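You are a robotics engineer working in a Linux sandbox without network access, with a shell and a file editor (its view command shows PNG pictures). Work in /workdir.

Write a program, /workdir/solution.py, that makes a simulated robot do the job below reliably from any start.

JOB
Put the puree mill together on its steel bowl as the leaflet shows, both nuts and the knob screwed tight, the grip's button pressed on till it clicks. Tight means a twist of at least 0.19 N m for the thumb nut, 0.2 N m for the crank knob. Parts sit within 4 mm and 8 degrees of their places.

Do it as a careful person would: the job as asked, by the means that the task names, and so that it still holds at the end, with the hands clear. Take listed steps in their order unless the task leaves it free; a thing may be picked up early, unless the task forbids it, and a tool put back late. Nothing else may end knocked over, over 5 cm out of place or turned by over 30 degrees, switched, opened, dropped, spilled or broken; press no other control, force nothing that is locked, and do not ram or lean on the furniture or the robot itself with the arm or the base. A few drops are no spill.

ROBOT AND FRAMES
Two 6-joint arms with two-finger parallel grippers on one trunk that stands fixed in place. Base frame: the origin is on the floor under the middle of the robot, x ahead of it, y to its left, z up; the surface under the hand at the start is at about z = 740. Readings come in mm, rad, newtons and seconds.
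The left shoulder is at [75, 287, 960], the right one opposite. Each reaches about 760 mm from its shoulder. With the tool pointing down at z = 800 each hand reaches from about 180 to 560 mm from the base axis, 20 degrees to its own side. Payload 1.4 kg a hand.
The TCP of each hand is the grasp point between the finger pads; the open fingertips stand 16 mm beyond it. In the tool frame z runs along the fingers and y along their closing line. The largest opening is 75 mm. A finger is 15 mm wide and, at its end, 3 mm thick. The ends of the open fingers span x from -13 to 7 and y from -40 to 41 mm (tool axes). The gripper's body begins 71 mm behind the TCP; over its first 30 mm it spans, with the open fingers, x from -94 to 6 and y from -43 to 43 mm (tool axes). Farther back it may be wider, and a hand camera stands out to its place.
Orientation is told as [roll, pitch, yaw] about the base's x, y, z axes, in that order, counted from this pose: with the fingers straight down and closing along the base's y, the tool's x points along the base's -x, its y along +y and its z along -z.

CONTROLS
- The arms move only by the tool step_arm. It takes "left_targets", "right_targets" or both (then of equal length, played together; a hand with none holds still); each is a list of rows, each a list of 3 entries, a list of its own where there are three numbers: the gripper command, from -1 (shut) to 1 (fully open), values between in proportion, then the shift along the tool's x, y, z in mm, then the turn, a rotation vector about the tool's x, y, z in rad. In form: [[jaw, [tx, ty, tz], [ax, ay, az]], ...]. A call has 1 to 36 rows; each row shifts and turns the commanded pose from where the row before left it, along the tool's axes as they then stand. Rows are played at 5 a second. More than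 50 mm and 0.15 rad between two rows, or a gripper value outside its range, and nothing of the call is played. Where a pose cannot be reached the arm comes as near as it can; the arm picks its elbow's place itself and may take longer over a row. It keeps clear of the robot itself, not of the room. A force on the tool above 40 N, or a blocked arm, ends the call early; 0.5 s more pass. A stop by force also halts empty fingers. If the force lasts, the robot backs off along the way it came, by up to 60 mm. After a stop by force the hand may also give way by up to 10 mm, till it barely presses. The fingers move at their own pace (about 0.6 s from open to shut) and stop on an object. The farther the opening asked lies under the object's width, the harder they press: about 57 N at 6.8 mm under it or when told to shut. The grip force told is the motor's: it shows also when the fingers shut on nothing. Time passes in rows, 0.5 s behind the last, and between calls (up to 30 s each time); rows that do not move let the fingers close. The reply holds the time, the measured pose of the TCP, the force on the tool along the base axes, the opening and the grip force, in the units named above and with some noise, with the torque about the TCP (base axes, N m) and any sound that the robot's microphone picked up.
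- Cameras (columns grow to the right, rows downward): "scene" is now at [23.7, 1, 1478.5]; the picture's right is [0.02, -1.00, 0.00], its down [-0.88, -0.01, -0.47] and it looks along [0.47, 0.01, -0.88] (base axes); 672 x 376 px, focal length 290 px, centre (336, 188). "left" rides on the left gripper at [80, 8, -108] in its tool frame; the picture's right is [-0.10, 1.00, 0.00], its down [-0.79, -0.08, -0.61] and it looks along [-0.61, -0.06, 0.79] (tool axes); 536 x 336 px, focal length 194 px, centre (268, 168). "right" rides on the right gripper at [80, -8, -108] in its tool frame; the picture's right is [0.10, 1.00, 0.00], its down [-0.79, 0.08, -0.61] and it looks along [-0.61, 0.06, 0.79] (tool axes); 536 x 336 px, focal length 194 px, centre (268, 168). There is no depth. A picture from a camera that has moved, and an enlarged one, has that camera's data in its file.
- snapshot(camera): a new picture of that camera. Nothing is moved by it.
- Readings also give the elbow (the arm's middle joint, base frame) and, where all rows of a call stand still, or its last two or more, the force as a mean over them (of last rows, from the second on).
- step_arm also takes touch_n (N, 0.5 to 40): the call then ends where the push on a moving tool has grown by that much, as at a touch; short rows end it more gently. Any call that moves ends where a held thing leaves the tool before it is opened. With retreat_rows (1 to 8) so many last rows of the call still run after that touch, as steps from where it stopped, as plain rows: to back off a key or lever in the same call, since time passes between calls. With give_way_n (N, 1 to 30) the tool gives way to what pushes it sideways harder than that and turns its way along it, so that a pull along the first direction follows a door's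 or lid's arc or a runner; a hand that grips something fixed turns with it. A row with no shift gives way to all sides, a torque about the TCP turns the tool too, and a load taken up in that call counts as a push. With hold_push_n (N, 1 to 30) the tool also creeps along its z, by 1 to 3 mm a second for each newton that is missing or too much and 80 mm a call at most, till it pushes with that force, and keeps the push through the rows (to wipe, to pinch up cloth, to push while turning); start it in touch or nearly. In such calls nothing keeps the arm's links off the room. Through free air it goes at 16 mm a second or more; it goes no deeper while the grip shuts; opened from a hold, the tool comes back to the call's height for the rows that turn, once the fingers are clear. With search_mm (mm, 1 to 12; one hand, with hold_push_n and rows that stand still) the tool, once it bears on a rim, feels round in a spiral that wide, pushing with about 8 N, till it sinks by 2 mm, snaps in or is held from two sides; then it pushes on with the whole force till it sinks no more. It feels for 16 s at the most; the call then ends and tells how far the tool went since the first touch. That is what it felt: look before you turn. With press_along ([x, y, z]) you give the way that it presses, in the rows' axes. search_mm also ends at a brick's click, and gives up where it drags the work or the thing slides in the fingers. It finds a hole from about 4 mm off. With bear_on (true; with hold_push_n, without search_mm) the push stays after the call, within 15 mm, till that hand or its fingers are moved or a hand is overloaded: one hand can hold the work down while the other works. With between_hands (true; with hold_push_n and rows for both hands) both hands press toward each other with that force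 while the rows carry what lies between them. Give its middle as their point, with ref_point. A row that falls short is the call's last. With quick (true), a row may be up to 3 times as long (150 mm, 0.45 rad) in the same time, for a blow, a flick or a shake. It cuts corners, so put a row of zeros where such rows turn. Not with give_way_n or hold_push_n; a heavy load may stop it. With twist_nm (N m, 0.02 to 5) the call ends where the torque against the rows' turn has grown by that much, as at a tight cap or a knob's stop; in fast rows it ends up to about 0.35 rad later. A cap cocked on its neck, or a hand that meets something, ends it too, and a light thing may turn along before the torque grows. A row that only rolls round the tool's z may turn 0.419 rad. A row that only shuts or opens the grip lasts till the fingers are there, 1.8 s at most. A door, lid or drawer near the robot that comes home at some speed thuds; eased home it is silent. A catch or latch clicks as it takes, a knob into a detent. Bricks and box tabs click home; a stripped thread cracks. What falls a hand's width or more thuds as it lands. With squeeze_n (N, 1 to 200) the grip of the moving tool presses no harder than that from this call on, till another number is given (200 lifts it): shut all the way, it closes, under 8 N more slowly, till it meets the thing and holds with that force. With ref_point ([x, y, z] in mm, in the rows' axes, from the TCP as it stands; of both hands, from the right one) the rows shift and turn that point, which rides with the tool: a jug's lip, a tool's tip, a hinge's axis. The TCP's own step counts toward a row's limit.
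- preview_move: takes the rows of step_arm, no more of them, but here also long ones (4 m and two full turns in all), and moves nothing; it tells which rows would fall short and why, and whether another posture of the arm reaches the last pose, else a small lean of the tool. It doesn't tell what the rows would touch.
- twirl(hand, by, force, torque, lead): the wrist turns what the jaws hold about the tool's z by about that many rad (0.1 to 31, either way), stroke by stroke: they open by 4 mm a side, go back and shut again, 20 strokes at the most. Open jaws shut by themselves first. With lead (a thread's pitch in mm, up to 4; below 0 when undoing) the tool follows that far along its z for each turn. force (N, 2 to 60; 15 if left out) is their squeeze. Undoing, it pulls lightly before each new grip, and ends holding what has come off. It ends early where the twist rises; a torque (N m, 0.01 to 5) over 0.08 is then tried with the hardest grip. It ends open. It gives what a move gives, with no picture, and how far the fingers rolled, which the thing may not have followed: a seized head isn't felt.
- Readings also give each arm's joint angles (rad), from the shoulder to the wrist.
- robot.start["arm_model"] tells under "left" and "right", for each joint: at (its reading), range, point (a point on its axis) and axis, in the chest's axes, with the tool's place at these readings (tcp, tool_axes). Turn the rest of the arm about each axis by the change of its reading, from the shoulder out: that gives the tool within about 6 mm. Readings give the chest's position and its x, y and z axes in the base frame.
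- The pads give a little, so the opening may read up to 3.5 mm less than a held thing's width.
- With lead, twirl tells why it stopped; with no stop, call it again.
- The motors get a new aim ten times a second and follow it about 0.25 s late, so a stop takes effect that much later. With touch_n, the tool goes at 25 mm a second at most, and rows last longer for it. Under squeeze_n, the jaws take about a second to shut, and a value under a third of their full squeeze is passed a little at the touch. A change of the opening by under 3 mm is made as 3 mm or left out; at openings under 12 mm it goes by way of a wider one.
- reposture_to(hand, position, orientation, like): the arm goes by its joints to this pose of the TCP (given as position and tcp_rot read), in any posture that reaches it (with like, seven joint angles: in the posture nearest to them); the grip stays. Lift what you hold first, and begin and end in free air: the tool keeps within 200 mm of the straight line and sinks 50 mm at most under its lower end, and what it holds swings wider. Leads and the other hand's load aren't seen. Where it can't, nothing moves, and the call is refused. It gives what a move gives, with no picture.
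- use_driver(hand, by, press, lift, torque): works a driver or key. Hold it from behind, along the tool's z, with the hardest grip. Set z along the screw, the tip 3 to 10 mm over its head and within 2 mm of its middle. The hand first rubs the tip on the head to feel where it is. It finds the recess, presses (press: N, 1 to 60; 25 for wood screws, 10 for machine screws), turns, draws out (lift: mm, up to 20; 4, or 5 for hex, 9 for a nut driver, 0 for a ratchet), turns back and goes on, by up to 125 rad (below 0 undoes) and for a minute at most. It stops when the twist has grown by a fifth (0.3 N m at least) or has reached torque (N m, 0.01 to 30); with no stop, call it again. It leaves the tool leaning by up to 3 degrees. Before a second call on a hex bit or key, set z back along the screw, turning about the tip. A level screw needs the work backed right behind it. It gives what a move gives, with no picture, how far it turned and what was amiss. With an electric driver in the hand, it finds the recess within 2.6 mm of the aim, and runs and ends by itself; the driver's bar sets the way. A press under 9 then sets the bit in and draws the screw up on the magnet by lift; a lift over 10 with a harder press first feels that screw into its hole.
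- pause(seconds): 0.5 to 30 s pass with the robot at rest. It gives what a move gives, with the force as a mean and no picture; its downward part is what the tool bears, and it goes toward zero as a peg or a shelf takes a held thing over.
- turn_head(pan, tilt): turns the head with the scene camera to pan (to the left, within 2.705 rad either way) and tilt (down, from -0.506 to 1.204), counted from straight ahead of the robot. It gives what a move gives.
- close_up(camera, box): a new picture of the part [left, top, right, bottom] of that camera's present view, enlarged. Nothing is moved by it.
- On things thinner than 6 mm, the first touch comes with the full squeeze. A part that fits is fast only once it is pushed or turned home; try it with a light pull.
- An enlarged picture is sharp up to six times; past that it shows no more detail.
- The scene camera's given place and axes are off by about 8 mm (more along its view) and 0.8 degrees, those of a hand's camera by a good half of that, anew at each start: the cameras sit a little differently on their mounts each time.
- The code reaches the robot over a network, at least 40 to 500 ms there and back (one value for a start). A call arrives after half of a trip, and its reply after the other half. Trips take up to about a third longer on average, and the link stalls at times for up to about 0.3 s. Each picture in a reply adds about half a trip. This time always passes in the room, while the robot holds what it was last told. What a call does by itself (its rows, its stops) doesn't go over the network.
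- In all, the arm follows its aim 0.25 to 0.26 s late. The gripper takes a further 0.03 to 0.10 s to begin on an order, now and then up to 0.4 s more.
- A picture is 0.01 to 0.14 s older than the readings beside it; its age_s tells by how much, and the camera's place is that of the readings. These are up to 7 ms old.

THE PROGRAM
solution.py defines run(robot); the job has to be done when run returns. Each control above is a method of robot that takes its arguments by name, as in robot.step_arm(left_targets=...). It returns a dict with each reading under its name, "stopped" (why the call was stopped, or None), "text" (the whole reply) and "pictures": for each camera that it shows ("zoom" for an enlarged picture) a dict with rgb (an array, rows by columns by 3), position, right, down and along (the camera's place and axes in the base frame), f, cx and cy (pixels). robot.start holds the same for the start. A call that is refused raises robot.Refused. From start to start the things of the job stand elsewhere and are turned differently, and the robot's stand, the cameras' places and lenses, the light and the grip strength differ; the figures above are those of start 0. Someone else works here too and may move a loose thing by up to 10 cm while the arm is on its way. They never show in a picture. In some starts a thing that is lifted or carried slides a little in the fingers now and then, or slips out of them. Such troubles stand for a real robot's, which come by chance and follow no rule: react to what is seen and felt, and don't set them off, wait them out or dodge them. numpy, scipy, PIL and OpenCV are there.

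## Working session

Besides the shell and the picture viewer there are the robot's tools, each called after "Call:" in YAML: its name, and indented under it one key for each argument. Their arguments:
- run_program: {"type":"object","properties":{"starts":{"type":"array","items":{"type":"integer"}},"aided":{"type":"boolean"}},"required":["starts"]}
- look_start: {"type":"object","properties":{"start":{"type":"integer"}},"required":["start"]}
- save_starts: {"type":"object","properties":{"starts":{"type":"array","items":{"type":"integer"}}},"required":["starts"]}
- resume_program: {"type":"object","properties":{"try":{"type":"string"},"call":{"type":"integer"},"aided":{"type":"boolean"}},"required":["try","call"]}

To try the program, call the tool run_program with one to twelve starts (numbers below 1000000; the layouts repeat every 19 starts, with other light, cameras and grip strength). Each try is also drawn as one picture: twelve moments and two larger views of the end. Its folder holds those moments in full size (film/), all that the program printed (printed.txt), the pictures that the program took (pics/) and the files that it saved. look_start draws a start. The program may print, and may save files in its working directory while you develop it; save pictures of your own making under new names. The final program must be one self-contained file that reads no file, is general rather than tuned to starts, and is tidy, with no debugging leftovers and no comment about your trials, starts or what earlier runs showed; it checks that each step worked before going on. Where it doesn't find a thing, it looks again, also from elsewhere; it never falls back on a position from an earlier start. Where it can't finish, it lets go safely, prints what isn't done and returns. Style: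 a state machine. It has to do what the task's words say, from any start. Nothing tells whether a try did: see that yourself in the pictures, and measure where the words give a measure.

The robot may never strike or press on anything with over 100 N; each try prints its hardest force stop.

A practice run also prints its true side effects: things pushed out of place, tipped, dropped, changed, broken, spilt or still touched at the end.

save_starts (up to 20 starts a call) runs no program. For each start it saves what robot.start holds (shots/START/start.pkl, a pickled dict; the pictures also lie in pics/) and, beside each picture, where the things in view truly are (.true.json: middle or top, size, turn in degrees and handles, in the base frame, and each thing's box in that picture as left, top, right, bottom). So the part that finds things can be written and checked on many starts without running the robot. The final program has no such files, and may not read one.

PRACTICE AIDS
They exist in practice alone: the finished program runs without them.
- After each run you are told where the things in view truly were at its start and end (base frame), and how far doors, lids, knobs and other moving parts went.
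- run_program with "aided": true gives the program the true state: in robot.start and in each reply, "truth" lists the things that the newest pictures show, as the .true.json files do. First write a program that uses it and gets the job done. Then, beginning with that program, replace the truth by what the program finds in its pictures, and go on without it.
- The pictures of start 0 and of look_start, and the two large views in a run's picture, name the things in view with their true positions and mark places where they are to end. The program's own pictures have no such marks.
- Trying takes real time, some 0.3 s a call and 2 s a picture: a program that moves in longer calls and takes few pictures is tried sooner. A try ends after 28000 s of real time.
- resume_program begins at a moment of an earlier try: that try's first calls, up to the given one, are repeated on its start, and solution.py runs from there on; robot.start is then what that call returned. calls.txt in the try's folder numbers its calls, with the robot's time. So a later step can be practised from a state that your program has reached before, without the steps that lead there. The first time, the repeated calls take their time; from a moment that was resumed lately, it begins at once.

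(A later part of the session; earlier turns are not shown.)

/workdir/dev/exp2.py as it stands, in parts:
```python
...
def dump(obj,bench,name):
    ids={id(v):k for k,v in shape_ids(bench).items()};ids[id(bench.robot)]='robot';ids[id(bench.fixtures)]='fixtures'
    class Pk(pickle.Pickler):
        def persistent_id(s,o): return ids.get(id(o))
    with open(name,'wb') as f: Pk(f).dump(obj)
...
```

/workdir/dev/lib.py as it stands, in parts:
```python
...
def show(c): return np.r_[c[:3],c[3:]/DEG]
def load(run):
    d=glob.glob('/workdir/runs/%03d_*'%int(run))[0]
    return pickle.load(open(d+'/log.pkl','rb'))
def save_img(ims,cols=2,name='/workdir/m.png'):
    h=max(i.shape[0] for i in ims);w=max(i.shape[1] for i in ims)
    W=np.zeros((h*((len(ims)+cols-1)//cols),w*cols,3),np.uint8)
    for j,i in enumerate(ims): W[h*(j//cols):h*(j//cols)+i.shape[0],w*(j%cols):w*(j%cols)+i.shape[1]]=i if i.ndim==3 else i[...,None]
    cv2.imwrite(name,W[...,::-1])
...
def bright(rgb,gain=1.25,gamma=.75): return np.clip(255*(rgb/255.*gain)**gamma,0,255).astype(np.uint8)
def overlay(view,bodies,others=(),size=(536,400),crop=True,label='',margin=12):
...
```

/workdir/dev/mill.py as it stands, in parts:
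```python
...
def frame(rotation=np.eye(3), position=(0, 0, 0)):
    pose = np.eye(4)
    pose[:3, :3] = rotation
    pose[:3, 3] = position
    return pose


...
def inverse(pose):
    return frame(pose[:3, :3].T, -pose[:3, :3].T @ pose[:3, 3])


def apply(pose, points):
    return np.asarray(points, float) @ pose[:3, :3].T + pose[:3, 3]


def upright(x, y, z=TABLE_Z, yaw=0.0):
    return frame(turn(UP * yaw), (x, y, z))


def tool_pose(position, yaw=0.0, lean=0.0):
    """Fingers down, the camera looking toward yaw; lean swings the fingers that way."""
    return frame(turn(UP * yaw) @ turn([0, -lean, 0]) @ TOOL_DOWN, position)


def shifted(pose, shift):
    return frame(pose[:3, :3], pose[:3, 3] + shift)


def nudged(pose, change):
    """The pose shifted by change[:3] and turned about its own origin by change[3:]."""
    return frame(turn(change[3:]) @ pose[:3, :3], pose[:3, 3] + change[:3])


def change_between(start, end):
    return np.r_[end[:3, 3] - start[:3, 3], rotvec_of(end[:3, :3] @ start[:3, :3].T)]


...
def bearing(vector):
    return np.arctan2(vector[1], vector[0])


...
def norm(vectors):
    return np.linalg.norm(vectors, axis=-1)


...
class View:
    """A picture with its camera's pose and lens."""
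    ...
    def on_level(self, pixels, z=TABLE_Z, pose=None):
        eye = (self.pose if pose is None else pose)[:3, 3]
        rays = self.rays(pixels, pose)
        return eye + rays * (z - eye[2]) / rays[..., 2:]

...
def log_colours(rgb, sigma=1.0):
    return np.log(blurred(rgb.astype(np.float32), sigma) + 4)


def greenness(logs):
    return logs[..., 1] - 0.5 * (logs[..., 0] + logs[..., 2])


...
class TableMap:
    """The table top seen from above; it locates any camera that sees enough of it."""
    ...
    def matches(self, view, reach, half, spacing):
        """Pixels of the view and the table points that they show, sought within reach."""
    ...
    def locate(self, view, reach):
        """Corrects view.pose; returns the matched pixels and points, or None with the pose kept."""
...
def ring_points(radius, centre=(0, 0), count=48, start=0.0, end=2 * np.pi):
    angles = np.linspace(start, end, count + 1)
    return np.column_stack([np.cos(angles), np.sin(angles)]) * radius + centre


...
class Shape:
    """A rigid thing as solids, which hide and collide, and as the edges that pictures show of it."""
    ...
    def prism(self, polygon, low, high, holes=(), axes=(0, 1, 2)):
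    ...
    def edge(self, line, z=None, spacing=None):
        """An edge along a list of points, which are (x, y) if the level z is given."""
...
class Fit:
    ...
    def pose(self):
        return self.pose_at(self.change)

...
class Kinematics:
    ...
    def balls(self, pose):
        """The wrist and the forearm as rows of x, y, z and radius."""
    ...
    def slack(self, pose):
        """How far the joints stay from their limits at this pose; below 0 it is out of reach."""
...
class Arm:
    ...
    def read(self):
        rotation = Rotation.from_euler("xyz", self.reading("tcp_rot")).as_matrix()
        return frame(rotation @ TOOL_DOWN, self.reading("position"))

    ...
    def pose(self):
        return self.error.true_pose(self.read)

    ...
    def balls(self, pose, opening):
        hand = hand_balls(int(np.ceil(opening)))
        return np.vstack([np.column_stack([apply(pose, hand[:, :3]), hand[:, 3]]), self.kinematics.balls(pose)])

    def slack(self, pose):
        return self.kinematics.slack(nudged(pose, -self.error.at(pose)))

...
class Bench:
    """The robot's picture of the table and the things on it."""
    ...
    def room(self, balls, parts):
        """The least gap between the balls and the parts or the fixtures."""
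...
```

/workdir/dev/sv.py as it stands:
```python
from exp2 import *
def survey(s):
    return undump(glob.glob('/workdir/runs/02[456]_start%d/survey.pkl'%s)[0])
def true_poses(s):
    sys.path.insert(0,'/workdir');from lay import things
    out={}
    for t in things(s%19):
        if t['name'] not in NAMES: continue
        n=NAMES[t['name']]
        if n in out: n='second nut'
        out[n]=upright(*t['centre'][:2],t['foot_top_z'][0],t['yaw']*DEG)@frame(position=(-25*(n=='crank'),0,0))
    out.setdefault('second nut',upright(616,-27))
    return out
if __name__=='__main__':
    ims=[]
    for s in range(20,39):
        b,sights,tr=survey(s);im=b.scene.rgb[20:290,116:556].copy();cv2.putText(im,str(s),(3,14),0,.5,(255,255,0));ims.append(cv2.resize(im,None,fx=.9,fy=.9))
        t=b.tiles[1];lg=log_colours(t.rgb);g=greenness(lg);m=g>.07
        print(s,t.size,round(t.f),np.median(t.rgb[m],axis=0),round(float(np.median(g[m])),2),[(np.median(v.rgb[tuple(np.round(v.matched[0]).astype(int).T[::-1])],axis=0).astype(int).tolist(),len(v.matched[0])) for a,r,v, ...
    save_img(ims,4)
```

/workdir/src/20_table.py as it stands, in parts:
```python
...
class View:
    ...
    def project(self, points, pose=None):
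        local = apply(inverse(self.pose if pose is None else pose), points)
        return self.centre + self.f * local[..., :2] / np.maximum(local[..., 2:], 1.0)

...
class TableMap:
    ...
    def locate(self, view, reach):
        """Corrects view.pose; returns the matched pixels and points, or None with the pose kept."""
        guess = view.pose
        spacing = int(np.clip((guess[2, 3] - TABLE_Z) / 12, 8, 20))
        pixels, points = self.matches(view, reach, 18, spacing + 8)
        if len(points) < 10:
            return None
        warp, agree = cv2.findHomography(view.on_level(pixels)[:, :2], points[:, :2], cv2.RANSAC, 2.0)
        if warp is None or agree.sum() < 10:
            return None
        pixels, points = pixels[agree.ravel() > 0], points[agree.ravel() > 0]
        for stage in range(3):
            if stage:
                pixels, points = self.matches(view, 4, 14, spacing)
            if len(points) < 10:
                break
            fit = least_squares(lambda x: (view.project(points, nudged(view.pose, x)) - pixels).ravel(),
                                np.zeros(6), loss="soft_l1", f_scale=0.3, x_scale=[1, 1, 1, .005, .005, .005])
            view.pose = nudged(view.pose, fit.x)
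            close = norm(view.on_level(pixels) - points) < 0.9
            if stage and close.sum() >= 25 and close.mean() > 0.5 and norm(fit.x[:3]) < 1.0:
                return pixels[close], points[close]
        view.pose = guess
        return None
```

View /workdir/m.png

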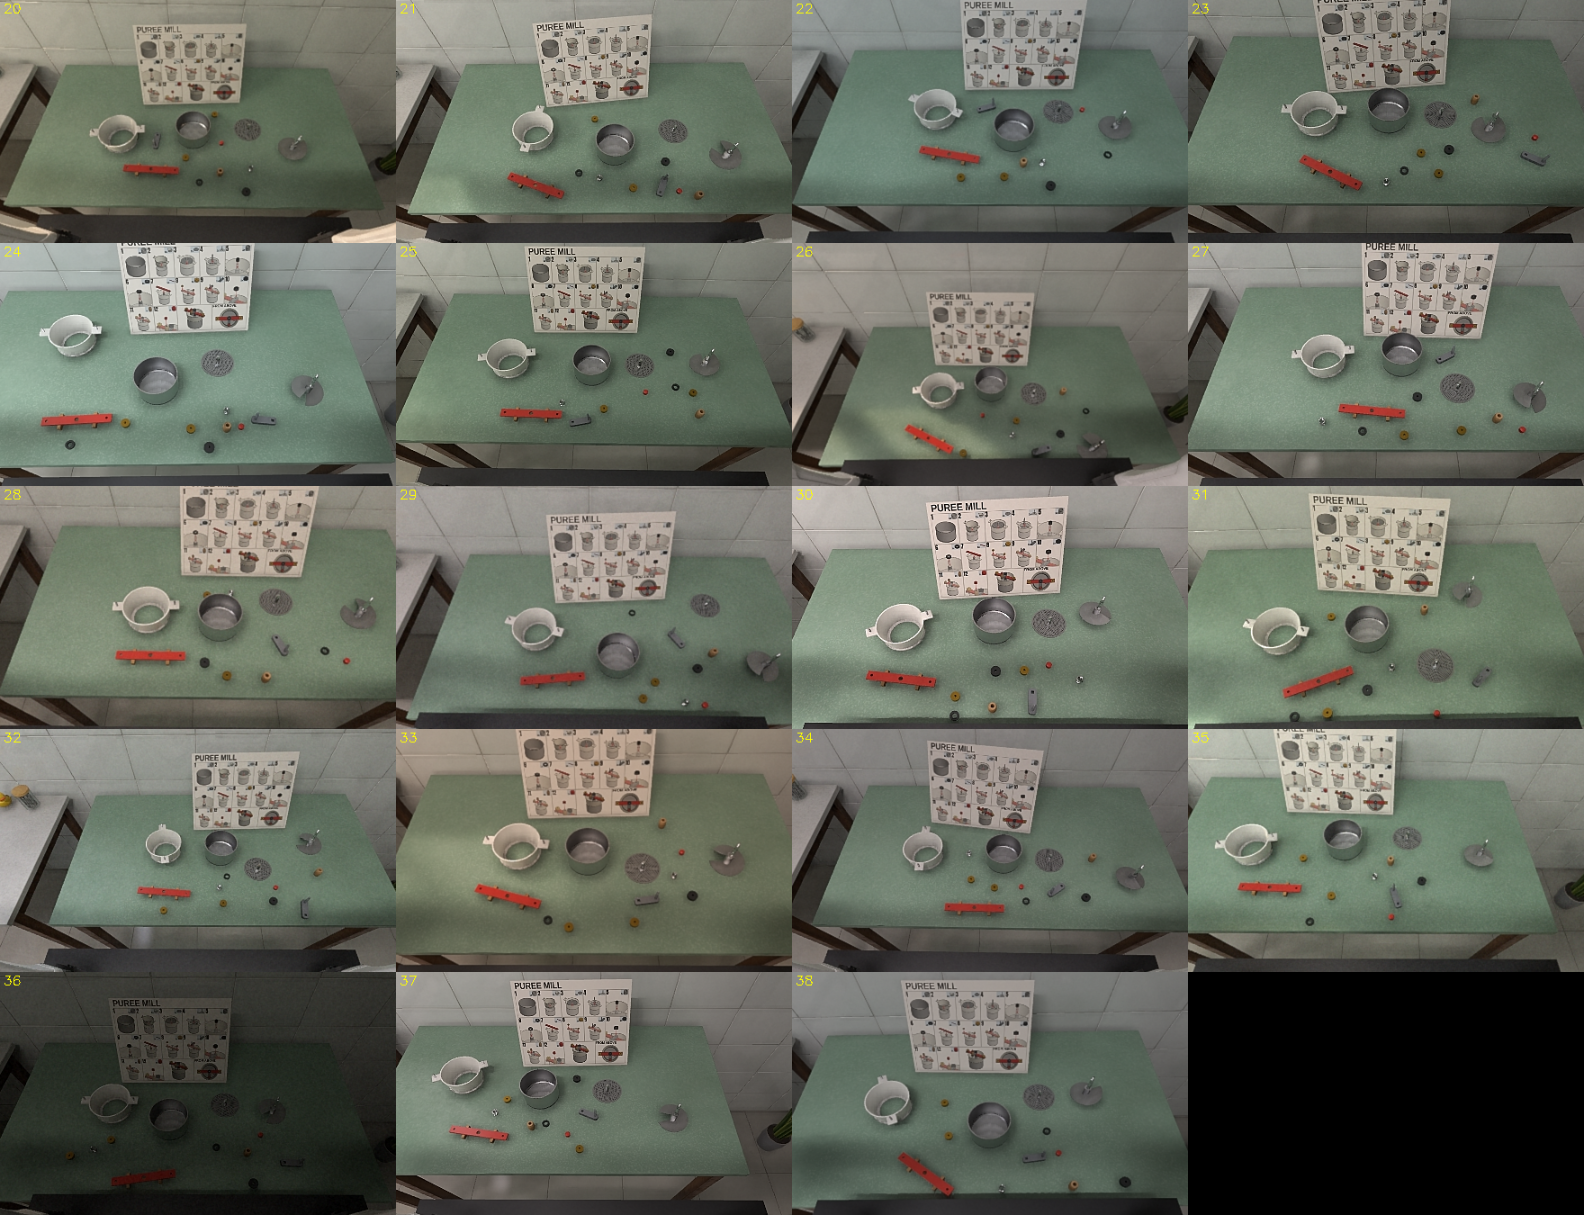

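```bash
cd /workdir/dev; ls ../runs/026_start38/pics | grep png | tr '\n' ' '; cat ../runs/026_start38/pics/*left.json | head -c 600; cat > t12.py <<'EOF'
from sv import *
def pic(f):
    j=json.load(open(f.replace('.png','.json')));j['rgb']=cv2.imread(f)[...,::-1].copy();return j
if __name__=='__main__':
  for s in (20,31,38):
    b,sights,tr=survey(s)
    for f in sorted(glob.glob('/workdir/runs/02[456]_start%d/pics/*.png'%s)):
        if f.endswith(('left.png','right.png')) and '000' not in f:
            v=View(pic(f));t=time.time()
            for k,r in enumerate([np.zeros(3)]+[sg*a*.07 for a in np.eye(3)[::-1] for sg in(1,-1)]):
                v.pose=nudged(v.told_pose,np.r_[0,0,0,r]);m=b.table.locate(v,60)
                if m: break
            print(s,f[-13:],k,m and len(m[0]),show(change_between(v.told_pose,v.pose)),round(time.time()-t,1),np.median(greenness(log_colours(v.rgb))))
EOF
python3 t12.py
```

```text
000_left.png 000_right.png 000_scene.png 005_scene.png 006_zoom.png 007_zoom.png 008_zoom.png 009_zoom.png 010_zoom.png 011_zoom.png 014_left.png 015_zoom.png 017_left.png 018_zoom.png 022_right.png 023_zoom.png 026_right.png 027_zoom.png {"position": [192.2, 454.9, 1076.3], "right": [0.0966, 0.9952, 0.0143], "down": [0.787, -0.0852, 0.611], "along": [0.6093, -0.0478, -0.7915], "f": 193.5, "cx": 268.0, "cy": 168.0, "age_s": 0.084}{"position": [300.3, 411.7, 1036.3], "right": [-0.0824, 0.9966, 0.0012], "down": [0.7897, 0.0646, 0.6101], "along": [0.6079, 0.0512, -0.7924], "f": 193.5, "cx": 268.0, "cy": 168.0, "age_s": 0.097}{"position": [307.8, 232.0, 1036.4], "right": [0.4349, 0.9004, -0.0052], "down": [0.7119, -0.3403, 0.6143], "along": [0.5513, -0.2709, -0.789], "f": 193.5, "cx": 268.0, "cy": 168.0, "age_s": 0.09}20 /014_left.png 0 352 [13.82 -5.4  -4.46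  2.46 -0.42 -1.38] 0.3 0.057566643
20 /017_left.png 0 406 [11.61 -9.64 -4.64  2.23 -2.28 -1.54] 0.3 0.14940143
20 022_right.png 0 403 [ 6.88  0.26  2.49 -0.7   2.94  1.73] 0.3 0.080521226
20 026_right.png 0 458 [11.67 -5.65  2.25 -2.71  2.2   1.97] 0.3 0.12429881
31 /013_left.png 0 341 [12.77 17.39  1.09 -2.55  3.07 -1.72] 0.3 0.03703952
31 /017_left.png 0 365 [22.55 18.53  0.74  0.35  4.07 -1.92] 0.3 0.11948931
31 022_right.png 0 416 [20.84 11.68 -5.02  0.62 -0.86 -3.32] 0.3 0.03954816
31 025_right.png 0 449 [13.6  16.67 -5.97  0.98 -0.51 -3.33] 0.3 0.12952304
38 /014_left.png 0 455 [-13.4   -4.47   6.44  -2.56  -1.29   4.63] 0.3 0.040189147
38 /017_left.png 0 435 [-13.35   2.99   7.22  -1.89   0.18   4.46] 0.3 0.119921684
38 022_right.png 0 324 [-4.07  0.04 -4.18  1.5  -4.62 -2.65] 0.3 0.011610985
38 026_right.png 0 319 [-9.68  5.69 -3.44  3.45 -2.97 -2.55] 0.3 0.099505424
```

```bash
cd /workdir/dev; cat > t13.py <<'EOF'
from t12 import *
for s in (20,31,38):
    b,sights,tr=survey(s);print(show(change_between(b.scene.told_pose,b.scene.pose)))
    for t in b.tiles: t.pose=b.scene.told_pose
    T=TableMap(b.tiles)
    for f in sorted(glob.glob('/workdir/runs/02[456]_start%d/pics/*.png'%s)):
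        if f.endswith(('left.png','right.png')) and '000' not in f:
            v=View(pic(f));px,pt=T.matches(v,60,18,28);w,ag=cv2.findHomography(v.on_level(px)[:,:2],pt[:,:2],cv2.RANSAC,2.)
            m=T.locate(v,60)
            print(s,f[-13:],len(px),ag.sum(),m and len(m[0]),show(change_between(v.told_pose,v.pose)))
EOF
python3 t13.py
```

```text
[ 0.    0.    0.   -0.63  0.41  0.  ]
20 /014_left.png 206 185 None [0. 0. 0. 0. 0. 0.]
20 /017_left.png 216 173 322 [17.69 -1.24 -1.12  2.55 -2.39 -1.67]
20 022_right.png 231 213 294 [ 9.41  9.2  -0.19 -0.57  2.48  1.42]
20 026_right.png 256 235 362 [15.64  0.88  0.69 -2.39  1.85  1.87]
[ 0.    0.    0.    0.65 -0.57  0.  ]
31 /013_left.png 206 190 None [0. 0. 0. 0. 0. 0.]
31 /017_left.png 208 190 233 [14.5   9.11 -3.66  0.05  4.28 -1.83]
31 022_right.png 209 207 307 [16.01  2.59 -2.67  0.52 -0.34 -2.94]
31 025_right.png 240 231 358 [ 7.67 10.51 -5.04  0.6  -0.11 -3.27]
[0.   0.   0.   0.92 0.58 0.  ]
38 /014_left.png 220 193 None [0. 0. 0. 0. 0. 0.]
38 /017_left.png 222 208 293 [-7.87 -6.33  5.08 -2.41 -0.3   4.58]
38 022_right.png 197 119 None [0. 0. 0. 0. 0. 0.]
38 026_right.png 224 152 226 [-0.54 -6.48  2.17  2.96 -3.02 -2.36]
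```

```bash
cd /workdir; python3 - <<'EOF'
p='src/20_table.py';s=open(p).read()
a=s.index("        guess = view.pose\n");b=s.index("        view.pose = guess\n")
s=s[:a]+'''        guess = view.pose
        spacing = int(np.clip((guess[2, 3] - TABLE_Z) / 12, 8, 20))
        for stage in range(3):
            pixels, points = self.matches(view, 4, 14, spacing) if stage else self.matches(view, reach, 18, spacing + 8)
            if len(points) < 10:
                break
            warp, agree = cv2.findHomography(view.on_level(pixels)[:, :2], points[:, :2], cv2.RANSAC, 0.9 if stage else 2)
            if warp is None or agree.sum() < 10:
                break
            pixels, points = pixels[agree.ravel() > 0], points[agree.ravel() > 0]
            fit = least_squares(lambda x: (view.project(points, nudged(view.pose, x)) - pixels).ravel(),
                                np.zeros(6), loss="soft_l1", f_scale=0.3, x_scale=[1, 1, 1, .005, .005, .005])
            view.pose = nudged(view.pose, fit.x)
            if stage and agree.sum() >= 25 and agree.mean() > 0.5 and norm(fit.x[:3]) < 1.5:
                return pixels, points
'''+s[b:]
open(p,'w').write(s)
EOF
cd dev; python3 t13.py | grep -c None; cat > t14.py <<'EOF'
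from sv import *
C={}
for s in range(20,39):
    b,sights,tr=survey(s);tp=true_poses(s);off=[]
    for a in b.arms: a.reply=dict(a.reply);a.reply[a.side+'_position']=[120,530*SIDES[a.side],1000]
    d=np.zeros(3)
    for n in ['bar','hopper','bowl','disc']+list(tp):
        p=b.parts[n];p.pose=shifted(tp[n],d)
        vs=sorted(b.tiles,key=lambda v:np.abs(v.project(p.pose[:3,3])/v.size-.5).max())[:1]
        f=Fit([(p.shape,I4)],p.pose,vs,(12,12,0,0,0,.02*(p.period>0)) if len(off)<4 else (4,4,0,0,0,.02*(p.period>0)));p.pose=f.pose
        off.append(f.pose[:3,3]-tp[n][:3,3])
        if len(off)==4: d=np.median(off,axis=0)
        if len(off)<=4: continue
        v=vs[0];lg=log_colours(v.rgb);tab=np.median(lg[greenness(lg)>.07],axis=0)
        r,z={'bowl':(30,40),'hopper':(69,60),'disc':(30,3),'paddle':(35,10),'spring':(8,11),'collar':(10,6),'bar':(10,6),'rest':(0,0),'crank':(8,12),'knob':(9,14),'grip':(8,32),'button':(4,13)}.get(n,(8,14))
        px=v.project(apply(p.pose,np.c_[ring_points(r),np.full(49,z)])).astype(np.float32)
        c=cv2.remap(lg,px[None],None,1,borderMode=cv2.BORDER_REPLICATE)[0]-tab
        c=np.c_[c.mean(1),c[:,0]-c[:,1],c[:,1]-c[:,2]]
        C.setdefault(n,[]).append(np.r_[np.median(c,0),f.score,f.seen/1000])
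    te=[(v.pose@inverse(a.mount))[:3,3]-r[:3,3] for a,r,v,_ in sights]
    print(s,d[:2],np.mean(te,0),end=' | ' if s%2==0 else '\n')
    pickle.dump({n:p.pose for n,p in b.parts.items()},open(f'/workdir/dev/tp{s}.pkl','wb'))
print()
for n,c in C.items(): print(f'{n:10s}',np.min(c,0),np.median(c,0),np.max(c,0))
EOF
python3 t14.py
```

```text
0
20 [ 7.25 -3.13] [ 6.35 -1.43 -1.  ] | 21 [0.38 3.02] [ 0.92  3.67 -0.8 ]
22 [-0.46  3.46] [-1.51  3.58  1.22] | 23 [ 4.99 11.25] [0.95 9.84 6.08]
24 [0.92 4.48] [0.34 1.16 5.36] | 25 [-0.03 -7.19] [-0.61 -5.43 -1.16]
26 [-3.99  5.75] [-0.57  6.1  -5.68] | 27 [-0.26 -3.56] [ 3.79 -4.8  -5.12]
28 [-5.03 -5.85] [-3.23 -5.74 -3.52] | 29 [-1.89  0.75] [-2.98  0.44  1.07]
30 [  5.28 -10.26] [ 4.03 -9.56  1.32] | 31 [ 6.11 10.69] [10.55 12.08  0.51]
32 [-4.49 -3.29] [-7.05 -2.07  4.61] | 33 [ 2.17 -0.84] [ 0.81 -1.31  2.27]
34 [-2.23 -5.64] [ 0.66 -3.36 -3.54] | 35 [4.56 7.9 ] [3.28 7.42 2.84]
36 [ 5.04 -2.73] [ 4.14 -1.89 -0.6 ] | 37 [-3.92  3.51] [ 1.15  8.22 -5.25]
38 [ 0.05 -1.66] [-1.86  0.3   0.86] | 
bowl       [-0.09  0.15 -0.15  0.32  0.41] [-0.02  0.16 -0.14  0.52  0.67] [ 0.08  0.18 -0.12  0.68  0.7 ]
hopper     [ 0.18  0.15 -0.1   0.41  0.57] [ 0.33  0.16 -0.09  0.65  1.12] [ 0.44  0.18 -0.07  0.79  1.29]
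disc       [-0.33  0.15 -0.12  0.48  0.26] [-0.19  0.16 -0.11  0.64  0.41] [-0.09  0.17 -0.1   0.79  0.41]
paddle     [-0.18  0.15 -0.12  0.39  0.41] [-0.07  0.16 -0.11  0.48  0.72] [ 0.03  0.17 -0.09  0.6   0.77]
spring     [-0.07  0.12 -0.11  0.41  0.29] [ 0.01  0.13 -0.09  0.6   0.29] [ 0.11  0.16 -0.07  0.72  0.29]
collar     [-1.1   0.14 -0.15  0.7   0.3 ] [-0.89  0.15 -0.13  0.81  0.3 ] [-0.71  0.17 -0.11  0.86  0.3 ]
bar        [-0.52  0.86 -0.1   0.58  0.41] [-0.33  1.23  0.01  0.72  0.58] [-0.06  1.44  0.07  0.81  0.59]
crank      [-0.17  0.13 -0.18  0.52  0.19] [-0.03  0.14 -0.16  0.67  0.41] [ 0.15  0.16 -0.15  0.82  0.41]
grip       [-0.07  0.37  0.18  0.71  0.26] [0.05 0.39 0.2  0.83 0.32] [0.21 0.44 0.23 0.89 0.33]
first nut  [-0.77  0.41  0.98  0.7   0.23] [-0.57  0.42  1.02  0.87  0.23] [-0.42  0.47  1.26  0.93  0.23]
second nut [-0.9   0.41  0.94  0.49  0.21] [-0.55  0.42  1.01  0.86  0.23] [-0.44  0.49  1.13  0.91  0.23]
knob       [-1.02  0.14 -0.16  0.68  0.21] [-0.87  0.15 -0.14  0.84  0.23] [-0.67  0.17 -0.11  0.91  0.23]
button     [-0.57  1.2  -0.01  0.68  0.26] [-0.43  1.25  0.01  0.77  0.26] [-0.34  1.46  0.09  0.82  0.26]
rest       [-0.54  0.9  -0.09  0.21  0.11] [-0.33  1.23  0.01  0.35  0.2 ] [-0.09  1.28  0.08  0.42  0.2 ]
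```

```bash
cd /workdir/dev; cat > t15.py <<'EOF'
from sv import *
start=pickle.load(open('/workdir/shots/0/start.pkl','rb'));b=Bench(types.SimpleNamespace(start=start));L,R=b.arms;p=b.parts
print(L.kinematics.base,L.kinematics.limits.T,L.kinematics.lengths,L.kinematics.wrist_in_tool)
def gap(A,TA,oa,B,TB,ob):
    a=A.balls(TA,oa);c=B.balls(TB,ob)
    g=np.min(cdist(a[:,:3],c[:,:3])-a[:,3:]-c[:,3])
    return g
rolls=np.arange(-1.9,1.91,.1)
for S in((320,0),(340,-60),(385,-70),(330,-110)):
    print(S)
    for n,z in(('bowl',0),('hopper',60),('bar',126)): p[n].pose=upright(*S,740+z,np.pi/2)
    for dy in(-30,0,30):
        th=bearing(L.kinematics.base[:2]-S)+dy*DEG;C=upright(*S,740+138,th);out=[]
        for lean in(45,60,70,80,90):
            G=C@tool_pose((46,0,5),np.pi,lean*DEG)@frame(position=(0,0,-16))
            sl=L.slack(G)
            if sl<0: out.append(f'{lean}: --');continue
            aw=bearing(np.array(S)-R.kinematics.base[:2])
            g=[gap(R,tool_pose((*S,740+170),aw+r),44,L,G,22) for r in rolls]
            out.append(f'{lean}: s{sl:.1f} r{b.room(L.balls(G,22),[p[n] for n in("bowl","hopper","bar")]):.0f} '+''.join('#' if x<0 else '+' if x<6 else '-' if x<12 else '.' for x in g[::2]))
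        print('  ',dy,' | '.join(out))
EOF
python3 t15.py
```

```text
[ 60.  300.1   0. ] [[-2.58 -1.54  0.03 -1.54  0.03 -2.06]
 [ 3.02  2.06  3.05  1.54  3.11  2.06]] [263.99 252.18  74.03] [ -43.97    0.06 -166.32]
(320, 0)
   -30 45: s0.7 r7 #################### | 60: s0.5 r6 ##+++############### | 70: s0.4 r4 ++-....+############ | 80: s0.2 r1 ........-########### | 90: --
   0 45: s0.6 r12 #################### | 60: s0.3 r5 #####++############# | 70: s0.1 r2 ++++-....-+######### | 80: s0.0 r8 ...........+######## | 90: --
   30 45: s0.7 r21 #################### | 60: s0.5 r-6 ########-+########## | 70: s0.4 r-34 -++++++-....-####### | 80: s0.2 r-49 ..............###### | 90: --
(340, -60)
   -30 45: s1.0 r7 #################### | 60: s0.7 r6 ###++############### | 70: s0.6 r3 ++-....-############ | 80: s0.4 r-2 .........+########## | 90: --
   0 45: s0.8 r10 #################### | 60: s0.5 r9 ######-+############ | 70: s0.4 r8 +++++-....-######### | 80: s0.2 r7 ...........-######## | 90: --
   30 45: s1.0 r21 #################### | 60: s0.7 r-6 +#######+++######### | 70: s0.6 r-33 .-++++++....-+###### | 80: s0.4 r-25 ..............+##### | 90: --
(385, -70)
   -30 45: s1.1 r7 #################### | 60: s0.9 r6 ####-+############## | 70: s0.7 r4 +++-....-########### | 80: s0.5 r1 ..........########## | 90: --
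   0 45: s0.9 r12 #################### | 60: s0.7 r11 ######++++########## | 70: s0.5 r10 ++++++.....+######## | 80: s0.3 r9 ............-####### | 90: --
   30 45: s1.1 r21 #################### | 60: s0.9 r9 ++#######++######### | 70: s0.7 r8 ..++++++-....-###### | 80: s0.5 r13 ...............+#### | 90: --
(330, -110)
   -30 45: s1.1 r7 #################### | 60: s0.8 r6 ###++############### | 70: s0.7 r5 ++-....-+########### | 80: s0.5 r2 .........+########## | 90: --
   0 45: s0.9 r8 #################### | 60: s0.6 r6 ######-+############ | 70: s0.5 r6 +++++-....-######### | 80: s0.3 r5 ...........-######## | 90: --
   30 45: s1.1 r21 #################### | 60: s0.8 r-6 +#######++++######## | 70: s0.7 r-34 .-++++++.....+###### | 80: s0.5 r-29 ..............-##### | 90: --
```

```bash
cd /workdir/dev; grep -m1 leaflet ../layouts.txt | cut -c1-300; cat > t16.py <<'EOF'
from sv import *
ims=[]
for s in(30,31,21):
    b,sights,tr=survey(s);t=[x for x in tr if x['name']=='leaflet'][0];tp=pickle.load(open(f'tp{s}.pkl','rb'));d=tp['bar'][:3,3]-true_poses(s)['bar'][:3,3]
    if s==30: print(t)
    T=upright(*(np.array(t['centre'][:2])+d[:2]),740,(t['yaw']+90)*DEG)@frame(position=(-96,0,0))
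    sh=Shape().prism([(0,0),(134,265),(190,0)],-210,210,axes=(0,2,1)).edge([(0,-210,1),(0,210,1),(134,210,265),(134,-210,265),(0,-210,1)])
    f=Fit([(sh,I4)],T,[b.scene],(8,5,0,0,.06,.01));print(show(f.change),f.score)
    ims.append(overlay(b.scene,[(sh,f.pose)],size=(400,330)))
b,sights,tr=survey(31)
ims+=[cv2.resize(bright(t.rgb),(400,224)) for t in b.tiles[2::-1]]
save_img(ims,3)
EOF
python3 t16.py
```

```text
   leaflet [705.0, 27.0, 873.0] [420.0, 193.0, 265.0] -91.0 0 [740.0, 1005.0] []
{'name': 'leaflet', 'centre': [718.0, -11.0, 873.0], 'size': [420.0, 193.0, 265.0], 'yaw': -86.0, 'tilt': 0, 'foot_top_z': [740.0, 1005.0]}
[17.59 -1.94  0.    0.   -1.8  -0.28] 0.5894814238592344
[ 3.27  4.71  0.   -0.    2.27  1.22] 0.7719716420287893
[ 1.63  0.08  0.   -0.    2.34  0.05] 0.7882537327526614
```

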